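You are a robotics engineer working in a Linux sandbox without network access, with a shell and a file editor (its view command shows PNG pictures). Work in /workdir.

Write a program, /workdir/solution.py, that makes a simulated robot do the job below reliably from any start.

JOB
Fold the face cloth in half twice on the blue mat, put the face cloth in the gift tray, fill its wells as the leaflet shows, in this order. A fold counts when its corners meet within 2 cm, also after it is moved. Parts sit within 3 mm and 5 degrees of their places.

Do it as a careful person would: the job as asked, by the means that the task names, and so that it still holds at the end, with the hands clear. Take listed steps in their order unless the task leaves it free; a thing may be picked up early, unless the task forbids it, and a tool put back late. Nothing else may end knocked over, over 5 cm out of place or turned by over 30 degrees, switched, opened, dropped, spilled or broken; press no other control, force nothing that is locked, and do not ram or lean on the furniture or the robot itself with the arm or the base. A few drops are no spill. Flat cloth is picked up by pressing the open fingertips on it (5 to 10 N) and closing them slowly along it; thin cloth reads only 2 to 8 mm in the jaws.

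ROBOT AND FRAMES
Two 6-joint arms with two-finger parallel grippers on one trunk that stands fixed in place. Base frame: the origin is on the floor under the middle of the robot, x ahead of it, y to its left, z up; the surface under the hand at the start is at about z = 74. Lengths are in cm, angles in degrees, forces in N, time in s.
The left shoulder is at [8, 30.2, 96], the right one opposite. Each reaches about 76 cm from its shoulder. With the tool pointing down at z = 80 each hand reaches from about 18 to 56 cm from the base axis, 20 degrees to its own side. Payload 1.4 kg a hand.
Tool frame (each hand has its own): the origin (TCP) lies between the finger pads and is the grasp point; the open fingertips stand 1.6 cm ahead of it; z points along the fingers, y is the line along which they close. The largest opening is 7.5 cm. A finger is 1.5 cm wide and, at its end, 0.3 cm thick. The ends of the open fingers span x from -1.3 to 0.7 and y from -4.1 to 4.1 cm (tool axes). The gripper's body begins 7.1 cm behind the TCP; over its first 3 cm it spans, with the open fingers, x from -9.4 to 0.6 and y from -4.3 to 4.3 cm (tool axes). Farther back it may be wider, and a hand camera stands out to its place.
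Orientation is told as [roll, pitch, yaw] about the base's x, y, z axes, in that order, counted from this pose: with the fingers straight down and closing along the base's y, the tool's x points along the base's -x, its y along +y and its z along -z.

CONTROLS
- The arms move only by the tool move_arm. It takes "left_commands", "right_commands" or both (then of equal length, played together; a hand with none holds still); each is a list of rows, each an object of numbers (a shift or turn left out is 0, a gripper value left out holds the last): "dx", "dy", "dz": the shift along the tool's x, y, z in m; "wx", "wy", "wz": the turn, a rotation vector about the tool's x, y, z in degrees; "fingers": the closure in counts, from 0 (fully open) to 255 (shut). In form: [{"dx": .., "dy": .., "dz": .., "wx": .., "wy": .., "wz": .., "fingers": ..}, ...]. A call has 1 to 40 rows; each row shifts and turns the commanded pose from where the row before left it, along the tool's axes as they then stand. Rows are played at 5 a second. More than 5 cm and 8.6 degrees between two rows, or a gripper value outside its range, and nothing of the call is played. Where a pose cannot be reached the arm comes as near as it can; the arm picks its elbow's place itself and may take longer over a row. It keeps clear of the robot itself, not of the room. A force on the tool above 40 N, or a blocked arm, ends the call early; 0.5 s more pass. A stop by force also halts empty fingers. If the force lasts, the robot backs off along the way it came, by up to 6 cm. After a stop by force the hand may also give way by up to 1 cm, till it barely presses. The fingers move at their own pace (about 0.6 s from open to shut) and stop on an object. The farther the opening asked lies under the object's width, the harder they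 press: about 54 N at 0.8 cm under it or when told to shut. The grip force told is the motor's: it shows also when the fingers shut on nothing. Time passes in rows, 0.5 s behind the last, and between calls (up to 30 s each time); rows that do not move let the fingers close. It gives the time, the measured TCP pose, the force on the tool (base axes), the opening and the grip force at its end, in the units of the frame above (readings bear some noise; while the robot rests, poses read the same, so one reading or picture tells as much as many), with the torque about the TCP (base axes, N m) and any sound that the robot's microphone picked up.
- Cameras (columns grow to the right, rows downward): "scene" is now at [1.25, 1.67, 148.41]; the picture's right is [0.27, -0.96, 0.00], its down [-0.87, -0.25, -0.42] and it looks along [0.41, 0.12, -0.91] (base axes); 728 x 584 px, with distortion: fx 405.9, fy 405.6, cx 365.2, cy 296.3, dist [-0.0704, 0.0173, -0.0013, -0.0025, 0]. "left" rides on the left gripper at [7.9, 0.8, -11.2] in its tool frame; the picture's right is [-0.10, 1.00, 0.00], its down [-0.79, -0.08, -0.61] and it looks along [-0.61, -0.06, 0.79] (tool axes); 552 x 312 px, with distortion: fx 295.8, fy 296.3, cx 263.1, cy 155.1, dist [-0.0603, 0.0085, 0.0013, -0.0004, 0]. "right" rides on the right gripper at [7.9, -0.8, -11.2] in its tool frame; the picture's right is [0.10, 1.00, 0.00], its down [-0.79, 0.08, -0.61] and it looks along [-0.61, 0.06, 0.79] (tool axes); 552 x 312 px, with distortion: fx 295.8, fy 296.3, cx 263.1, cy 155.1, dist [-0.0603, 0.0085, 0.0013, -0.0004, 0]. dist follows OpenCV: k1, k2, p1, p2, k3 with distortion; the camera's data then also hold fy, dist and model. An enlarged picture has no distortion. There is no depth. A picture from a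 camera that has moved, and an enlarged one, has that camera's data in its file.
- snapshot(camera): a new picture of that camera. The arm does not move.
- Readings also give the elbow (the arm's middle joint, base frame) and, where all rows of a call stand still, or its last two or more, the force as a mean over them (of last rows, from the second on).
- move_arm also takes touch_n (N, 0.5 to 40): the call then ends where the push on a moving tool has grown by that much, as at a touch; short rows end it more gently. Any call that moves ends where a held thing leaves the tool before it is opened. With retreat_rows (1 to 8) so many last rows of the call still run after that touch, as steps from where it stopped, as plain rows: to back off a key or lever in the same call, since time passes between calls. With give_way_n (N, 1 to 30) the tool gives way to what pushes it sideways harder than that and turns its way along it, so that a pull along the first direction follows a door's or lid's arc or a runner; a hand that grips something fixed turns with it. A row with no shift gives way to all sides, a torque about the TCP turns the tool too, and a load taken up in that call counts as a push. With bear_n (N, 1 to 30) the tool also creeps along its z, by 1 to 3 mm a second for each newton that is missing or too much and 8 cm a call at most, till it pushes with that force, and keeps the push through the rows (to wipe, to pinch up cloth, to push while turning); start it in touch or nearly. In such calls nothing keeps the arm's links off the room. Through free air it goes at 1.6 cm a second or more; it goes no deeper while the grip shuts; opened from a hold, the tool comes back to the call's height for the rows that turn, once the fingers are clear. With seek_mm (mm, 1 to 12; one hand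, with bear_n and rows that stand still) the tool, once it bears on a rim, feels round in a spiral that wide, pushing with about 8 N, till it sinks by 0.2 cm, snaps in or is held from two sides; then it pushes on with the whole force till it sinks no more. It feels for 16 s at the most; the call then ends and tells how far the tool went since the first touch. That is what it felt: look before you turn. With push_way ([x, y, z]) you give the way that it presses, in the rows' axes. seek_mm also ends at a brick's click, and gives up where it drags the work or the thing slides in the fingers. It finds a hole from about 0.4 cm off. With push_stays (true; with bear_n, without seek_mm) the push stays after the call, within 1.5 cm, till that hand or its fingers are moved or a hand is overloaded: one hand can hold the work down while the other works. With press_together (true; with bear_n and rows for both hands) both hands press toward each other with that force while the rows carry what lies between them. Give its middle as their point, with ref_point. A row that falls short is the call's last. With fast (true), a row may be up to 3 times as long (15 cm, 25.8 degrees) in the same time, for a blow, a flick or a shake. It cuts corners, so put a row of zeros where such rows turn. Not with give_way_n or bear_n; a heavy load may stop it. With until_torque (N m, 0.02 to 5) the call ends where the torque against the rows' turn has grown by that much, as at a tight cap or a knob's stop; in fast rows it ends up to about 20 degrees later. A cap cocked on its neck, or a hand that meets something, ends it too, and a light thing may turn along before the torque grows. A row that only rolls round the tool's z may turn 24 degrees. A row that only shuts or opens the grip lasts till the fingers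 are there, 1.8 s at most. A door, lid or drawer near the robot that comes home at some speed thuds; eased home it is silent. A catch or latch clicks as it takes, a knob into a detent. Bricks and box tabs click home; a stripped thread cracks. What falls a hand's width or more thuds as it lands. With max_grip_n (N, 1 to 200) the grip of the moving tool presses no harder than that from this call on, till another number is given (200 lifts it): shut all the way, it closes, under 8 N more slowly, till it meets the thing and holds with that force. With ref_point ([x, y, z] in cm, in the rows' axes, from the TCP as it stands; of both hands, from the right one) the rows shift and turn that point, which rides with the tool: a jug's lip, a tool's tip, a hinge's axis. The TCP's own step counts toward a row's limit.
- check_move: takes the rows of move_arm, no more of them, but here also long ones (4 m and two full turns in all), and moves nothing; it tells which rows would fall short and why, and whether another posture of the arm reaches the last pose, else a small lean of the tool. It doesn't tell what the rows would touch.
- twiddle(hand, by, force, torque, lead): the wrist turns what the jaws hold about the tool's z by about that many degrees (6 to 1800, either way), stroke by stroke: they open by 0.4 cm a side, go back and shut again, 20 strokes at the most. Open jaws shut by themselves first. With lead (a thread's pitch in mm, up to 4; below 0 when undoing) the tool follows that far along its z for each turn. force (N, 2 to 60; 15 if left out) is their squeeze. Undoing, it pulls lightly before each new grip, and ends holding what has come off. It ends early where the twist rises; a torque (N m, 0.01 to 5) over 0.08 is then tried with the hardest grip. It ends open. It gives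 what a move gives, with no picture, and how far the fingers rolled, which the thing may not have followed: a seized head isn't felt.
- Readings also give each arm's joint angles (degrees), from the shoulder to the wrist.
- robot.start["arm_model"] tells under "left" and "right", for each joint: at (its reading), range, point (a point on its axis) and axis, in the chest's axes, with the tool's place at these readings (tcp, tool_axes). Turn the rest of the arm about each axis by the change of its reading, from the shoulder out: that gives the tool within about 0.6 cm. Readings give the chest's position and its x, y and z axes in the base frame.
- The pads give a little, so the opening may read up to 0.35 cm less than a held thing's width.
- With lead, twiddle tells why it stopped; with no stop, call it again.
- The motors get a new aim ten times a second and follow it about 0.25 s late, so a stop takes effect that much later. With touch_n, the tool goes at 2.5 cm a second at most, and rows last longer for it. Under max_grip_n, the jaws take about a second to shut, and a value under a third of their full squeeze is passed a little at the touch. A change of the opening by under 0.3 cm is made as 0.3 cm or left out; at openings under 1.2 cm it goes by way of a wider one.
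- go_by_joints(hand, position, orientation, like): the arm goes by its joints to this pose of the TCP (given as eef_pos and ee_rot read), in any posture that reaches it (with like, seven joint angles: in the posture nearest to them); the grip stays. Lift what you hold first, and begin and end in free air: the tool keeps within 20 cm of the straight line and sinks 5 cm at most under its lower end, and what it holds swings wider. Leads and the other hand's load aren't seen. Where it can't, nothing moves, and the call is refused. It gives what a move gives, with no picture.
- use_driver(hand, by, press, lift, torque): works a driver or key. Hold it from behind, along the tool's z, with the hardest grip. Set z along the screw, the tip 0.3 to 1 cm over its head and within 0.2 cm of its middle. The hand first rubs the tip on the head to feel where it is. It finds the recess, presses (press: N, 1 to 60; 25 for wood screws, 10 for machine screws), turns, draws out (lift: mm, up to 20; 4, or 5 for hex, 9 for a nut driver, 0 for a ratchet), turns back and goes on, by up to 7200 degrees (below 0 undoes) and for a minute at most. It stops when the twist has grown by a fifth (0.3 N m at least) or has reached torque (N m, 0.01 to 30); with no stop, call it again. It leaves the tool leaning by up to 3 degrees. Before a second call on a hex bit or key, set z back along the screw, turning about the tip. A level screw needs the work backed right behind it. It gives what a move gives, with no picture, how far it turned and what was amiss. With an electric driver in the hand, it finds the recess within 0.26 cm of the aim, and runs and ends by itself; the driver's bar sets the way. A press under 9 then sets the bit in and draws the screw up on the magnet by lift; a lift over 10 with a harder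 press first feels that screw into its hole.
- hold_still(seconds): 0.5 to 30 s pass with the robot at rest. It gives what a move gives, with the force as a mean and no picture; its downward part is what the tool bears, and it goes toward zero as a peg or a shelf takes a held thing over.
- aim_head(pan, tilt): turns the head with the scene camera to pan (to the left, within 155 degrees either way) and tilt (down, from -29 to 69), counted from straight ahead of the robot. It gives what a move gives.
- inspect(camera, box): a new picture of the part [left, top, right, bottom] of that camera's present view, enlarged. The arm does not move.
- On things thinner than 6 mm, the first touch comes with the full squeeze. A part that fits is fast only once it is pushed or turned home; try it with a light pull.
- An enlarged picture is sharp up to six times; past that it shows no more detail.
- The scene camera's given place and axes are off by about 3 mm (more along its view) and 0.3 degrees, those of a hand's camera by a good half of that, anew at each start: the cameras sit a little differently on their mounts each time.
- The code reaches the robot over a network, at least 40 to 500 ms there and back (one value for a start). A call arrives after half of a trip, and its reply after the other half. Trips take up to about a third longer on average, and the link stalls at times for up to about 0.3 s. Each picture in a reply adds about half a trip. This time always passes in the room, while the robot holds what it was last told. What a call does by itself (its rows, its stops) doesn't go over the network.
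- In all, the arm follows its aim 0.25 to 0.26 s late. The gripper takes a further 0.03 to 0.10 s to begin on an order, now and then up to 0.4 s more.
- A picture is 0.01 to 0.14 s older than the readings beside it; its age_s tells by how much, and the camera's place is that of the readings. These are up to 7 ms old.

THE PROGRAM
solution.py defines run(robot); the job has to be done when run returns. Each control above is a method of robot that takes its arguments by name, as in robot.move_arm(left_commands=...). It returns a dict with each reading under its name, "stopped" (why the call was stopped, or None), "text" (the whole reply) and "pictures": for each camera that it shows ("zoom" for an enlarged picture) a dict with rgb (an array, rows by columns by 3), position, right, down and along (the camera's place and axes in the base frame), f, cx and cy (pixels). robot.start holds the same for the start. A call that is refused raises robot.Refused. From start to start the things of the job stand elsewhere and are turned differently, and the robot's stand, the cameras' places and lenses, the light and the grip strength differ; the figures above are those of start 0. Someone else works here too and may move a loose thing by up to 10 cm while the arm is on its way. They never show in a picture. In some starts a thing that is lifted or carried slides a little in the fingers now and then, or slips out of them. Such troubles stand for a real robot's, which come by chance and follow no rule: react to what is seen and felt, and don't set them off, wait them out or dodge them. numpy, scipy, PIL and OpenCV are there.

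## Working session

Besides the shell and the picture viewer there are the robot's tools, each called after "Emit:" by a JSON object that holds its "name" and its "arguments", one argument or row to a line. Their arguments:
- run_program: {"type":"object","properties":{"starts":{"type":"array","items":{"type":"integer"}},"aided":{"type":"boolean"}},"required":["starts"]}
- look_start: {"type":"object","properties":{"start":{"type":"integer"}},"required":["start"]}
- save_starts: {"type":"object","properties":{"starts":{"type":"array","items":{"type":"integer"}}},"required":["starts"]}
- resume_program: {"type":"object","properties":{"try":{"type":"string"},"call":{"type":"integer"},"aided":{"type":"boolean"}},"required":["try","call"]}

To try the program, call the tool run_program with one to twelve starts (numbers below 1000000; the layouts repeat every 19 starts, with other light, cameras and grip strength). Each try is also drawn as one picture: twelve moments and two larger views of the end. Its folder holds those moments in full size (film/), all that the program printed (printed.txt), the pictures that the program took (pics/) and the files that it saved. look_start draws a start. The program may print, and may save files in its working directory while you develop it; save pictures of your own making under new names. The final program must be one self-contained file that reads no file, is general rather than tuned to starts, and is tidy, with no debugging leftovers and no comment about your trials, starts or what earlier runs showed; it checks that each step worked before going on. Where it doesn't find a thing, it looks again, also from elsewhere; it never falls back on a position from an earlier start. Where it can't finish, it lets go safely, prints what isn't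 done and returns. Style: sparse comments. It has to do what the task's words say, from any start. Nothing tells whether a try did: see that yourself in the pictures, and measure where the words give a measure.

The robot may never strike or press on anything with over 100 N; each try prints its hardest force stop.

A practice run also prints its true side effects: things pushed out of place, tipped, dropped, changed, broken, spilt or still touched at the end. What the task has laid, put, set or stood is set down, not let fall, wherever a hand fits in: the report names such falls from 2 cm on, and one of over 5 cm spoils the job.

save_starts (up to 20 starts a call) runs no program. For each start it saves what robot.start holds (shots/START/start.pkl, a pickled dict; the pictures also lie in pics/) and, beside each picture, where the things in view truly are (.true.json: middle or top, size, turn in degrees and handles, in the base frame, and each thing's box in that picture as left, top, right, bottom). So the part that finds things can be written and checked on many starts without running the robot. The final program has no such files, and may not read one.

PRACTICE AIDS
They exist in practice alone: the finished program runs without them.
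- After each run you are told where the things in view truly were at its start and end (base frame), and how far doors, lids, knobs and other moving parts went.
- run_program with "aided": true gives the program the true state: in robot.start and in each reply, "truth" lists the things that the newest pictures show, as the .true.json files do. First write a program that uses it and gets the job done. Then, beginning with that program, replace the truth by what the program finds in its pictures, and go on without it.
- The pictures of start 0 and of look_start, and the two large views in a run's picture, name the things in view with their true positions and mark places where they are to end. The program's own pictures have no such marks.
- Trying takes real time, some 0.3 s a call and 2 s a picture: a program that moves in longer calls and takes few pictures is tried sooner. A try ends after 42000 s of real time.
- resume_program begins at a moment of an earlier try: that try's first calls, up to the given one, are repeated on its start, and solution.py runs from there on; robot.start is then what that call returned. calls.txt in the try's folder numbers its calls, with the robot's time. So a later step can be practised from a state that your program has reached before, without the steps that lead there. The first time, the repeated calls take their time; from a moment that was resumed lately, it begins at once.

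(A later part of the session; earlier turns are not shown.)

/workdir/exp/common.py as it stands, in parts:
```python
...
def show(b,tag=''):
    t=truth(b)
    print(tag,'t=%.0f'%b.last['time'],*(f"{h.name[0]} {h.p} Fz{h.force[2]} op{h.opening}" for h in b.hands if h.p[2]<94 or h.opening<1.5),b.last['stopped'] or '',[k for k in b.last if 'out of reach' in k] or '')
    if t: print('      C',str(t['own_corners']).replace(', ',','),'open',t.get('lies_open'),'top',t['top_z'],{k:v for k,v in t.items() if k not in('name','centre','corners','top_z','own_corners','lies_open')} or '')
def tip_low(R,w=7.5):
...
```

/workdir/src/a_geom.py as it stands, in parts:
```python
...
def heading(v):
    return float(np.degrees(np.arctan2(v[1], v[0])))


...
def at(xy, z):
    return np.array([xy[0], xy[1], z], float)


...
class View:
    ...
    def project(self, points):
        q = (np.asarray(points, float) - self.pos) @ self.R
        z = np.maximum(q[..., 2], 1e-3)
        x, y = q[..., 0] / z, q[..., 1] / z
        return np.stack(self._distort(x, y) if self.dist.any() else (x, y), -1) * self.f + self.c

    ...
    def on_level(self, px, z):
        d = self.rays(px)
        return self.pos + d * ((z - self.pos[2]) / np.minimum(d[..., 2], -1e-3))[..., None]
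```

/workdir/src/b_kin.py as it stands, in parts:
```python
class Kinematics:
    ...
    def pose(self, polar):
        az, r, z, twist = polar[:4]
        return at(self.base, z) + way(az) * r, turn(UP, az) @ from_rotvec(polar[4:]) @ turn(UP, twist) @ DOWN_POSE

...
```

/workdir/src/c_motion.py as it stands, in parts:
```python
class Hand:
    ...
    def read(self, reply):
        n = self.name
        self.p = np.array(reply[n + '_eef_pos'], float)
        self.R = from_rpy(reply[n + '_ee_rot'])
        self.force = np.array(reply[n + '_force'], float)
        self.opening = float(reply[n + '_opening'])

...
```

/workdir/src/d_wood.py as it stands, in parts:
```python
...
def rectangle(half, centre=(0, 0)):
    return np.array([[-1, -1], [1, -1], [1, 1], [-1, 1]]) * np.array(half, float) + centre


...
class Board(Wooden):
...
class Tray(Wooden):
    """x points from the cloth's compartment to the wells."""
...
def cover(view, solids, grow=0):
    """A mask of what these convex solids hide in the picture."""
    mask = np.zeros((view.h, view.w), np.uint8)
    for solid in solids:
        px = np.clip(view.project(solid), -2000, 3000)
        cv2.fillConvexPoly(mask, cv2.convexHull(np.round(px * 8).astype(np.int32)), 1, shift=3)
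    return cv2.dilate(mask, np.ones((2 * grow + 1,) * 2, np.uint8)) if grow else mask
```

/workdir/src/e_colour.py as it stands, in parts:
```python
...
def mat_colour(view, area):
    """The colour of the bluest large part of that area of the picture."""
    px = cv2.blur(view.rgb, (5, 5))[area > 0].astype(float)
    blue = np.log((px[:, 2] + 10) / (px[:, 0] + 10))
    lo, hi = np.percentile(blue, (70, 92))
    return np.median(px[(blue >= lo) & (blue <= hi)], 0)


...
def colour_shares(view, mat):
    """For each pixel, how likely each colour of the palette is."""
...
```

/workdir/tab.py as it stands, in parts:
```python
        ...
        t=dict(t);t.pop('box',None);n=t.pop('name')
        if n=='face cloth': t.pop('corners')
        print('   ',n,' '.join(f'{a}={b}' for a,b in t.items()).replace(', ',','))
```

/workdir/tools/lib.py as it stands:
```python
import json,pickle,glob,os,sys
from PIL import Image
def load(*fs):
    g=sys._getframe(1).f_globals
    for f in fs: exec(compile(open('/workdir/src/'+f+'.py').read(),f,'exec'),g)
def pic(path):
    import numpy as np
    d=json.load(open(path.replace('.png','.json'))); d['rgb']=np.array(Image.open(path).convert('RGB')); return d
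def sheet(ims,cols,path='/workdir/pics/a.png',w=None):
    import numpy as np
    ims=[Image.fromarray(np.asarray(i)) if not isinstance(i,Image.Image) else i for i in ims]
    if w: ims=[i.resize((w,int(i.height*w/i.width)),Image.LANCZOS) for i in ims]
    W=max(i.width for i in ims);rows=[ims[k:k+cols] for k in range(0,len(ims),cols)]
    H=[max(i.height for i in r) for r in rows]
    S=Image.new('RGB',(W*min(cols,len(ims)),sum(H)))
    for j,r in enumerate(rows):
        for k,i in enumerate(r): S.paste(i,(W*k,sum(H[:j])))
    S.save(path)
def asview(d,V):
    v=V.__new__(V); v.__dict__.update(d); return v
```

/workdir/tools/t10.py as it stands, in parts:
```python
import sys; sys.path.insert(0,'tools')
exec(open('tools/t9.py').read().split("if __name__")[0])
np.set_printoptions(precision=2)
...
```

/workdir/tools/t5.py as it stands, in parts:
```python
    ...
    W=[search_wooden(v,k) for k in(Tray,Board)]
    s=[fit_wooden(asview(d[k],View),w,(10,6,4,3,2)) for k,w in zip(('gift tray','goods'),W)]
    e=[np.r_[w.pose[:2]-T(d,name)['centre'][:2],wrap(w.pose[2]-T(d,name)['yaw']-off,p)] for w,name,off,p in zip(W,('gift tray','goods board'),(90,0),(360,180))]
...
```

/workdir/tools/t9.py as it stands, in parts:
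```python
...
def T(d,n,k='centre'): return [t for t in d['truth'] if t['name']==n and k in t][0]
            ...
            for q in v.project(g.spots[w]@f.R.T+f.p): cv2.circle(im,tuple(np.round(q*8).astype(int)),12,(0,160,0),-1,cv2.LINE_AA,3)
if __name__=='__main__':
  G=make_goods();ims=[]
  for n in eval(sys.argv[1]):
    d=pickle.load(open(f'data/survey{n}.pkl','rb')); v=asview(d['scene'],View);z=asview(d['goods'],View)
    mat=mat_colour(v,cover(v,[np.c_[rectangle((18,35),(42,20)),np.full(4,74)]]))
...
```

```bash
cd /workdir
cat > src/g_clothsee.py <<'E'


CLOTH_SIDE = 27.6
CLOTH_TOP = MAT_Z + 0.6


def cloth_mask(view, mat, area):
    """The largest patch of cloth within that area of the picture."""
    shares = colour_shares(view, mat)
    cloth = shares['cream'] + shares['purple'] + shares['white']
    patches, count = ndi.label(ndi.binary_opening((cloth + shares['wood'] > 0.45) & (area > 0), iterations=1))
    if not count:
        return np.zeros_like(area)
    best = 1 + ndi.sum(cloth, patches, np.arange(1, count + 1)).argmax()
    return ndi.binary_fill_holes(patches == best).astype(np.uint8)


def outline_of(view, mask, z=CLOTH_TOP, gap=0.2):
    """The mask's outline on that level, anticlockwise and evenly spaced."""
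    contours = cv2.findContours(mask, cv2.RETR_EXTERNAL, cv2.CHAIN_APPROX_NONE)[0]
    if not contours or max(map(len, contours)) < 40:
        return np.zeros((0, 2))
    points = ndi.gaussian_filter1d(view.on_level(max(contours, key=len)[:, 0], z)[:, :2], 1, axis=0, mode='wrap')
    if cv2.contourArea(points.astype(np.float32), True) < 0:
        points = points[::-1]
    run = np.r_[0, np.cumsum(np.linalg.norm(np.diff(points, axis=0), axis=1))]
    return np.stack([np.interp(np.arange(0, run[-1], gap), run, c) for c in points.T], -1)


def fit_line(points):
    """A point on the best line, its direction (as the points run), and the points' scatter."""
    mean = points.mean(0)
    _, s, vt = np.linalg.svd(points - mean, full_matrices=False)
    return mean, vt[0] * np.sign(vt[0] @ (points[-1] - points[0])), s[1] / np.sqrt(len(points))


def crossing(one, other):
    return one[0] + one[1] * np.linalg.lstsq(np.c_[one[1], -other[1]], other[0] - one[0], rcond=None)[0][0]


class Corner:
    """A corner of an outline: its place, the headings of its two sides, and how far it is from a crisp right angle."""

    def __init__(self, outline, i, reach=17):
        ring = np.roll(outline, -i, 0)
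        ahead, behind = fit_line(ring[2:reach]), fit_line(ring[-2:-reach:-1])
        self.p = crossing(ahead, behind)
        self.ahead, self.behind = heading(ahead[1]), heading(behind[1])
        self.angle = (self.behind - self.ahead) % 360
        self.blunt = np.linalg.norm(ring[np.arange(-4, 5)] - self.p, axis=1).min()
        self.flaw = abs(self.angle - 88) / 30 + self.blunt / 0.3 + (ahead[2] + behind[2]) / 0.15


def corners_of(outline):
    if len(outline) < 60:
        return []
    before, after = outline - np.roll(outline, 8, 0), np.roll(outline, -8, 0) - outline
    bend = np.degrees(np.arctan2(before[:, 0] * after[:, 1] - before[:, 1] * after[:, 0], (before * after).sum(1)))
    peaks = np.nonzero((bend > 45) & (bend == ndi.maximum_filter1d(bend, 13, mode='wrap')))[0]
    return sorted((Corner(outline, i) for i in peaks), key=lambda c: c.flaw)
E
cat > tools/t11.py <<'E'
import sys; sys.path.insert(0,'tools')
exec(open('tools/t9.py').read().split("if __name__")[0]); load('g_clothsee')
ims=[]
for n in range(19):
    d=pickle.load(open(f'data/survey{n}.pkl','rb')); v=asview(d['scene'],View);z=asview(d['face cloth'],View)
    mat=mat_colour(v,cover(v,[np.c_[rectangle((18,35),(42,20)),np.full(4,74)]]));tr,bd=Tray(d['wood'][0]),Board(d['wood'][1])
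    t=T(d,'face cloth');c=t['centre'];off=tr.pose[:2]-T(d,'gift tray')['centre'][:2]
    area=cover(z,[np.c_[rectangle((19,19),(41,c[1])),np.full(4,74)]])&(1-cover(z,[tr.box(),bd.box()],2))
    m=cloth_mask(z,mat,area);o=outline_of(z,m);C=corners_of(o);oc=np.array(t['own_corners'])[:,:2]+off
    im=z.rgb.copy();cv2.polylines(im,[z.project(np.c_[o,np.full(len(o),CLOTH_TOP)]).round().astype('i4')],True,(255,0,0),2)
    for k,q in enumerate(C[:4]): cv2.putText(im,str(k),tuple(z.project(at(q.p,CLOTH_TOP)).astype(int)),0,1.5,(0,255,0),3)
    ims.append(im[90:490,100:630])
    print(n,*['c%d(%.1f) a%d b%.2f F%.1f |'%(np.linalg.norm(oc-q.p,axis=1).argmin(),np.linalg.norm(oc-q.p,axis=1).min(),q.angle,q.blunt,q.flaw) for q in C[:4]])
sheet(ims,5,w=290)
E
python3 tools/t11.py
```

```text
0 c3(0.0) a95 b0.07 F0.6 | c2(0.2) a84 b0.13 F0.7 | c2(10.9) a94 b0.34 F1.7 | c1(5.2) a89 b0.30 F1.9 |
1 c3(0.1) a96 b0.12 F0.8 | c2(0.2) a86 b0.21 F1.0 | c2(10.5) a93 b0.35 F1.8 | c0(6.7) a93 b0.52 F3.1 |
2 c3(0.2) a97 b0.07 F0.7 | c2(0.1) a91 b0.29 F1.5 | c2(10.7) a90 b0.41 F2.0 | c1(0.5) a116 b0.11 F2.6 |
3 c2(0.1) a85 b0.15 F0.8 | c3(0.2) a100 b0.01 F0.8 | c2(10.8) a89 b0.46 F2.2 | c0(7.3) a92 b0.48 F3.1 |
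4 c2(0.0) a84 b0.17 F0.9 | c3(0.3) a101 b0.05 F0.9 | c1(5.1) a88 b0.33 F1.7 | c2(10.6) a103 b0.25 F2.0 |
5 c3(0.1) a98 b0.04 F0.8 | c2(10.0) a87 b0.42 F1.9 | c2(0.2) a103 b0.31 F2.4 | c0(7.4) a83 b0.61 F3.5 |
6 c3(0.3) a95 b0.06 F0.6 | c2(0.4) a86 b0.20 F1.0 | c1(5.4) a89 b0.34 F1.9 | c1(6.2) a101 b0.33 F2.3 |
7 c3(0.2) a99 b0.09 F0.9 | c2(0.2) a84 b0.19 F1.1 | c0(7.8) a84 b0.38 F2.2 | c1(5.8) a106 b0.16 F2.4 |
8 c3(0.2) a96 b0.10 F0.8 | c2(0.1) a84 b0.13 F0.9 | c2(10.7) a84 b0.49 F2.4 | c0(7.1) a90 b0.49 F2.7 |
9 c3(0.2) a98 b0.05 F0.8 | c2(0.1) a85 b0.17 F0.9 | c1(5.0) a89 b0.30 F1.7 | c2(10.8) a93 b0.38 F2.0 |
10 c2(0.3) a84 b0.09 F0.6 | c3(0.3) a105 b0.07 F1.5 | c1(5.3) a91 b0.08 F1.9 | c2(10.9) a97 b0.35 F2.1 |
11 c2(0.4) a84 b0.21 F1.1 | c3(0.3) a103 b0.05 F1.2 | c0(7.0) a86 b0.40 F2.4 | c1(6.3) a94 b0.29 F2.5 |
12 c2(0.1) a82 b0.21 F1.2 | c3(0.2) a102 b0.09 F1.5 | c2(11.2) a84 b0.56 F2.7 | c0(7.3) a87 b0.48 F2.8 |
13 c3(0.3) a97 b0.07 F0.7 | c1(5.2) a91 b0.29 F1.6 | c1(6.4) a97 b0.33 F1.9 | c2(10.0) a100 b0.27 F2.0 |
14 c3(0.1) a96 b0.04 F0.6 | c2(0.2) a84 b0.19 F1.0 | c1(5.2) a88 b0.30 F1.7 | c1(6.1) a98 b0.31 F2.0 |
15 c2(0.2) a85 b0.11 F0.6 | c3(0.2) a99 b0.03 F0.7 | c1(5.3) a86 b0.23 F1.5 | c2(10.4) a103 b0.25 F2.1 |
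16 c2(0.3) a81 b0.18 F1.1 | c3(0.5) a103 b0.05 F1.4 | c0(7.1) a83 b0.52 F2.8 | c2(10.8) a81 b0.63 F3.2 |
17 c3(0.1) a95 b0.11 F0.8 | c2(0.2) a83 b0.16 F0.9 | c2(10.9) a91 b0.41 F2.1 | c1(6.0) a92 b0.43 F3.0 |
18 c3(0.1) a97 b0.05 F0.7 | c2(0.2) a83 b0.21 F1.2 | c0(8.0) a83 b0.35 F1.9 | c1(4.4) a82 b0.55 F3.1 |
```

View /workdir/pics/a.png

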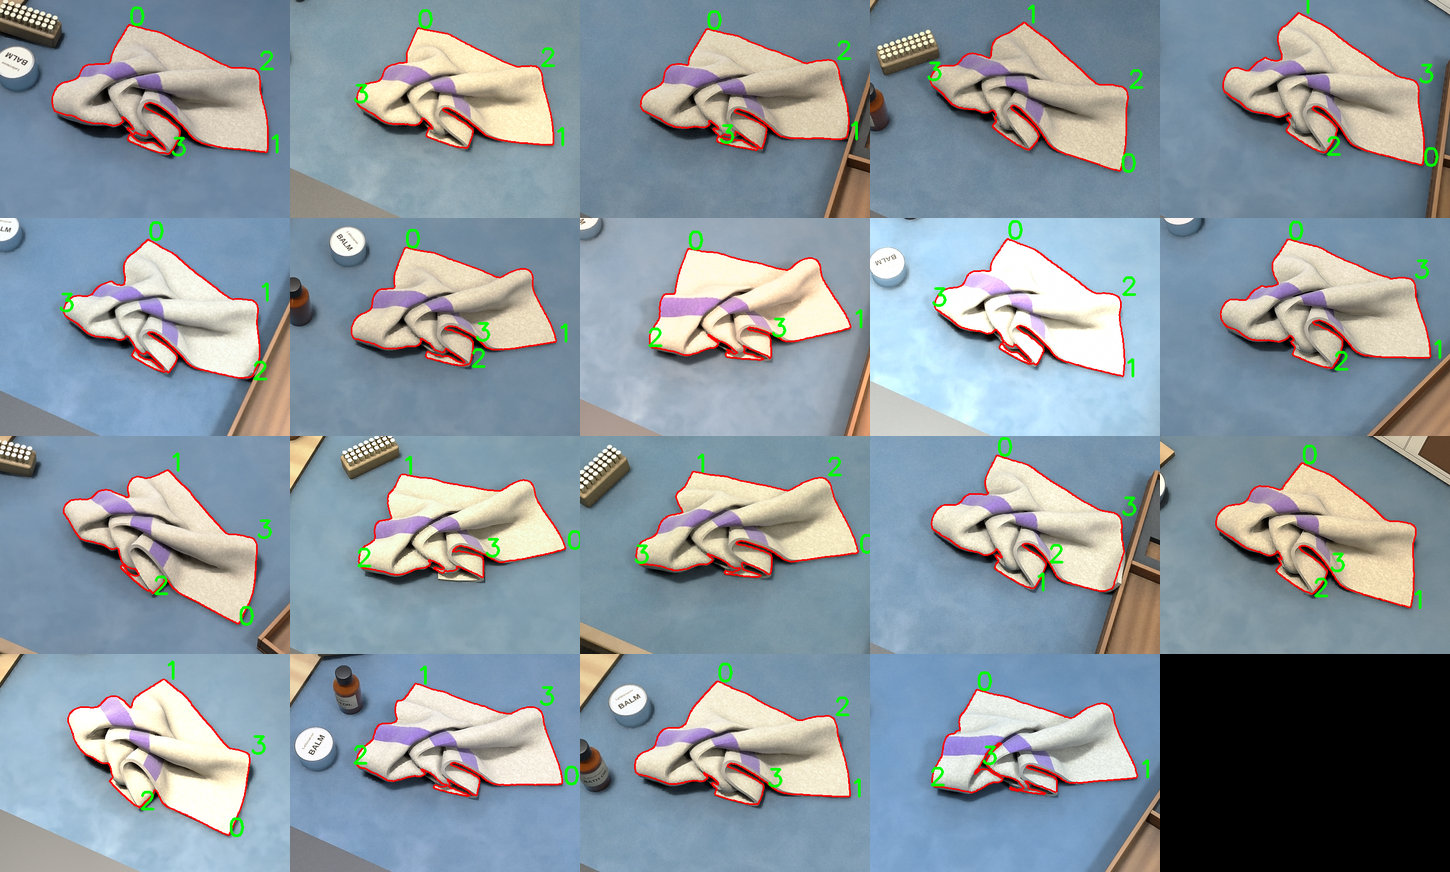

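```bash
cd /workdir; ls; wc -l src/* exp/* tools/*; nproc; free -g
```

```text
__pycache__
data
exp
pics
runs
shots
solution.py
src
start0
tab.py
tools
  113 src/a_geom.py
   64 src/b_kin.py
  108 src/c_motion.py
  213 src/d_wood.py
   50 src/e_colour.py
  219 src/f_goods.py
   60 src/g_clothsee.py
   65 exp/common.py
   45 exp/e1.py
   22 exp/e2.py
   18 exp/e3.py
   32 exp/e4.py
   21 exp/e5.py
   30 exp/e6.py
   16 exp/survey.py
    3 tools/build.sh
   20 tools/lib.py
    8 tools/sh.py
    8 tools/t1.py
   34 tools/t10.py
   14 tools/t11.py
   13 tools/t2.py
   97 tools/t3.py
    9 tools/t4.py
   13 tools/t5.py
   18 tools/t6.py
   38 tools/t7.py
   12 tools/t8.py
   29 tools/t9.py
 1392 total
2
               total        used        free      shared  buff/cache   available
Mem:               3           0           3           0           0           3
Swap:              0           0           0
```

```bash
cd /workdir; cat src/a_geom.py src/b_kin.py src/c_motion.py
```

```text
import copy

import cv2
import numpy as np
from scipy import ndimage as ndi
from scipy.optimize import least_squares
from scipy.spatial.transform import Rotation

UP = np.array([0.0, 0.0, 1.0])
DOWN_POSE = np.diag([-1.0, 1.0, -1.0])


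def unit(v):
    v = np.asarray(v, float)
    return v / max(np.linalg.norm(v), 1e-9)


def dist(a, b):
    return float(np.linalg.norm(np.asarray(a, float) - np.asarray(b, float)))


def wrap(angle, period=360.0):
    return (angle + period / 2) % period - period / 2


def heading(v):
    return float(np.degrees(np.arctan2(v[1], v[0])))


def way(angle):
    a = np.radians(angle)
    return np.array([np.cos(a), np.sin(a), 0.0])


def at(xy, z):
    return np.array([xy[0], xy[1], z], float)


def turn(axis, angle):
    return Rotation.from_rotvec(unit(axis) * np.radians(angle)).as_matrix()


def from_rotvec(v):
    return Rotation.from_rotvec(np.radians(v)).as_matrix()


def to_rotvec(R):
    return np.degrees(Rotation.from_matrix(R).as_rotvec())


def from_rpy(rpy):
    return Rotation.from_euler('xyz', rpy, degrees=True).as_matrix() @ DOWN_POSE


def to_rpy(R):
    return Rotation.from_matrix(R @ DOWN_POSE).as_euler('xyz', degrees=True)


class View:
    """A picture with its camera."""

    def __init__(self, pic):
        self.rgb = pic['rgb']
        self.pos = np.array(pic['position'], float)
        u, _, vt = np.linalg.svd(np.array([pic['right'], pic['down'], pic['along']], float).T)
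        self.R = u @ vt
        self.f = np.array([pic['f'], pic.get('fy', pic['f'])], float)
        self.c = np.array([pic['cx'], pic['cy']], float)
        self.dist = np.array(pic.get('dist', np.zeros(5)), float)
        self.h, self.w = self.rgb.shape[:2]

    def _distort(self, x, y):
        k1, k2, p1, p2, k3 = self.dist
        r2 = np.minimum(x * x + y * y, 2.0)
        k = 1 + r2 * (k1 + r2 * (k2 + r2 * k3))
        return (x * k + 2 * p1 * x * y + p2 * (r2 + 2 * x * x),
                y * k + p1 * (r2 + 2 * y * y) + 2 * p2 * x * y)

    def project(self, points):
        q = (np.asarray(points, float) - self.pos) @ self.R
        z = np.maximum(q[..., 2], 1e-3)
        x, y = q[..., 0] / z, q[..., 1] / z
        return np.stack(self._distort(x, y) if self.dist.any() else (x, y), -1) * self.f + self.c

    def holds(self, points, margin=0):
        px = self.project(points)
        ahead = (np.asarray(points, float) - self.pos) @ self.R[:, 2] > 2
        return ahead & (px >= margin).all(-1) & (px < [self.w - margin, self.h - margin]).all(-1)

    def shifted(self, x):
        """The same picture, with the camera turned by x[:3] and shifted by x[3:]."""
        view = copy.copy(self)
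        view.R, view.pos = from_rotvec(x[:3]) @ self.R, self.pos + x[3:]
        return view

    def scaled(self, factor):
        view = copy.copy(self)
        view.w, view.h = round(self.w * factor), round(self.h * factor)
        view.rgb = cv2.resize(self.rgb, (view.w, view.h), interpolation=cv2.INTER_AREA)
        ratio = np.array([view.w / self.w, view.h / self.h])
        view.f, view.c = self.f * ratio, (self.c + 0.5) * ratio - 0.5
        return view

    def rays(self, px):
        n = (np.asarray(px, float) - self.c) / self.f
        p = n.copy()
        for _ in range(6 if self.dist.any() else 0):
            p += n - np.stack(self._distort(p[..., 0], p[..., 1]), -1)
        return np.concatenate([p, np.ones_like(p[..., :1])], -1) @ self.R.T

    def on_level(self, px, z):
        d = self.rays(px)
        return self.pos + d * ((z - self.pos[2]) / np.minimum(d[..., 2], -1e-3))[..., None]


class Kinematics:
    """Closed-form joint angles of one arm, with the link sizes taken from the robot's arm model."""

    def __init__(self, model, chest):
        pts = np.array(model['point'], float) + chest
        axes = np.array(model['axis'], float)
        q = np.array(model['at'], float)
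        tcp = np.array(model['tcp'], float) + chest
        tool = np.array(model['tool_axes'], float).T
        self.limits = np.array(model['range'], float)[[0, 1, 3, 4, 5, 6]]
        self.sign = np.sign(axes[0][2])
        self.base = pts[0][:2]
        self.shoulder = np.array([dist(pts[1][:2], self.base), pts[1][2]])
        self.upper, self.fore = dist(pts[1], pts[3]), dist(pts[3], pts[4])
        fore = pts[4] - pts[3]
        self.crook = q[1] + q[3] - np.degrees(np.arctan2(fore @ way(self.sign * q[0]), fore[2]))
        wrist = pts[5] + axes[5] * ((pts[6] - pts[5]) @ axes[5])
        self.link = dist(wrist, pts[4])
        self.wrist = tool.T @ (wrist - tcp)

    def joints(self, p, R):
        """Joint angles and the elbow's place; the elbow angle goes below its range beyond reach."""
        w = p + R @ self.wrist
        az = heading(w[:2] - self.base)
        out, side = way(az), way(az + 90)
        z = R[:, 2]
        pitch = np.arctan2(z @ out, z[2]) % (2 * np.pi)
        bend = np.degrees(np.arcsin(np.clip(z @ side, -1, 1)))
        r = dist(w[:2], self.base) - self.link * np.sin(pitch) - self.shoulder[0]
        h = w[2] - self.link * np.cos(pitch) - self.shoulder[1]
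        span = np.hypot(r, h)
        cos = (span ** 2 - self.upper ** 2 - self.fore ** 2) / (2 * self.upper * self.fore)
        elbow = np.arccos(np.clip(cos, -1, 1))
        lift = np.arctan2(r, h) - np.arctan2(self.fore * np.sin(elbow), self.upper + self.fore * np.cos(elbow))
        q2, q3 = np.degrees(lift), np.degrees(elbow) + self.crook
        across = unit(side - z * (side @ z))
        roll = np.degrees(np.arctan2(np.cross(across, R[:, 1]) @ z, across @ R[:, 1]))
        q = np.array([self.sign * az, q2, q3, np.degrees(pitch) - q2 - q3,
                      90 + self.sign * -bend, self.sign * roll])
        return q, span

    def margin(self, p, R):
        """How far, in degrees, the nearest joint is from its end; below zero when out of reach."""
        q, span = self.joints(p, R)
        room = np.minimum(q - self.limits[:, 0], self.limits[:, 1] - q).min()
        return min(room, 6.0 * (self.upper + self.fore - 1.0 - span))

    def polar(self, p, R):
        az = heading(p[:2] - self.base)
        z = turn(UP, -az) @ R[:, 2]
        swing = unit(np.cross(-UP, z)) * np.degrees(np.arccos(np.clip(-z[2], -1, 1)))
        twist = heading(from_rotvec(-swing) @ turn(UP, -az) @ -R[:, 0])
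        return np.array([az, dist(p[:2], self.base), p[2], twist, *swing])

    def pose(self, polar):
        az, r, z, twist = polar[:4]
        return at(self.base, z) + way(az) * r, turn(UP, az) @ from_rotvec(polar[4:]) @ turn(UP, twist) @ DOWN_POSE

    def arc(self, start, goal):
        a, b = self.polar(*start), self.polar(*goal)
        n = 1 + int(max(abs(b[0] - a[0]) / 15, abs(b[3] - a[3]) / 40))
        return [self.pose(a + (b - a) * i / n) for i in range(1, n + 1)]


class Hand:
    def __init__(self, name, start):
        self.name = name
        self.side = 1 if name == 'left' else -1
        self.kin = Kinematics(start['arm_model'][name], np.array(start['chest position'], float))
        self.read(start)
        self.resync()
        self.width = self.opening

    def read(self, reply):
        n = self.name
        self.p = np.array(reply[n + '_eef_pos'], float)
        self.R = from_rpy(reply[n + '_ee_rot'])
        self.force = np.array(reply[n + '_force'], float)
        self.opening = float(reply[n + '_opening'])

    def resync(self):
        self.aim_p, self.aim_R = self.p.copy(), self.R.copy()


def counts(width):
    return int(round(255 * (1 - np.clip(width, 0, 7.5) / 7.5)))


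class Body:
    """The robot's calls, with the commanded poses kept track of."""

    def __init__(self, robot):
        self.robot = robot
        self.left, self.right = Hand('left', robot.start), Hand('right', robot.start)
        self.hands = (self.left, self.right)
        self.last = robot.start

    def note(self, reply):
        self.last = reply
        for h in self.hands:
            h.read(reply)
        return reply

    def play(self, tracks, **options):
        """Plays {hand: [(place, axes, width), ...]}, one entry a row. False if it ended early."""
        length = max(len(t) for t in tracks.values())
        for first in range(0, length, 40):
            rows = {}
            for h, track in tracks.items():
                rows[h.name + '_commands'] = out = []
                for i in range(first, min(first + 40, length)):
                    p, R, width = track[min(i, len(track) - 1)]
                    row = dict(zip(('dx', 'dy', 'dz'), (h.aim_R.T @ (p - h.aim_p) / 100).tolist()))
                    row.update(zip(('wx', 'wy', 'wz'), to_rotvec(h.aim_R.T @ R).tolist()))
                    if width is not None:
                        row['fingers'], h.width = counts(width), width
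                    h.aim_p, h.aim_R = np.array(p, float), R
                    out.append(row)
            reply = self.note(self.robot.move_arm(**rows, **options))
            if reply['stopped'] or any('out of reach' in key for key in reply):
                for h in tracks:
                    h.resync()
                return False
        return True

    def move(self, paths, step=3.5, spin=8.0, **options):
        """Straight lines through {hand: [(place, axes), ...]}; the hands keep step with each other."""
        tracks = {h: [] for h in paths}
        now = {h: (h.aim_p, h.aim_R) for h in paths}
        for k in range(max(len(p) for p in paths.values())):
            goal = {h: paths[h][min(k, len(paths[h]) - 1)] for h in paths}
            spins = {h: to_rotvec(goal[h][1] @ now[h][1].T) for h in paths}
            n = max(max(dist(goal[h][0], now[h][0]) / step, np.linalg.norm(spins[h]) / spin) for h in paths)
            n = max(1, int(np.ceil(n - 1e-6)))
            for h in paths:
                (p, R), q = now[h], np.asarray(goal[h][0], float)
                tracks[h] += [(p + (q - p) * i / n, from_rotvec(spins[h] * i / n) @ R, None) for i in range(1, n + 1)]
                now[h] = (q, goal[h][1])
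        return self.play(tracks, **options)

    def go(self, hand, p, R=None, **options):
        return self.move({hand: [(p, hand.aim_R if R is None else R)]}, **options)

    def sweep(self, goals, **options):
        """Swings {hand: (place, axes)} round the arms' bases, so that no joint passes its end on the way."""
        return self.move({h: h.kin.arc((h.aim_p, h.aim_R), goal) for h, goal in goals.items()}, **options)

    def jaws(self, hands, width, rows=1, **options):
        return self.play({h: [(h.aim_p, h.aim_R, w) for w in np.linspace(h.width, width, rows + 1)[1:]]
                          for h in hands}, **options)

    def head(self, pan, tilt):
        self.robot.aim_head(pan=float(pan), tilt=float(tilt))

    def snap(self, camera):
        reply = self.robot.snapshot(camera=camera)
        self.seen = reply
        return View(reply['pictures'][camera])

    def zoom(self, view, points, pad=6, camera='scene'):
        px = view.project(np.asarray(points, float).reshape(-1, 3))
        lo = np.clip(px.min(0) - pad, 0, [view.w - 20, view.h - 20])
        hi = np.clip(px.max(0) + pad, lo + 19, [view.w - 1, view.h - 1])
        box = [int(lo[0]), int(lo[1]), int(hi[0]), int(hi[1])]
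        return View(self.robot.inspect(camera=camera, box=box)['pictures']['zoom'])


def grip_axes(yaw, lean=0.0, tip=0.0):
    """Fingers down, turned by yaw; lean swings them along the pads, tip across them."""
    return turn(UP, yaw) @ turn([0, 1, 0], -lean) @ turn([1, 0, 0], tip) @ DOWN_POSE
```

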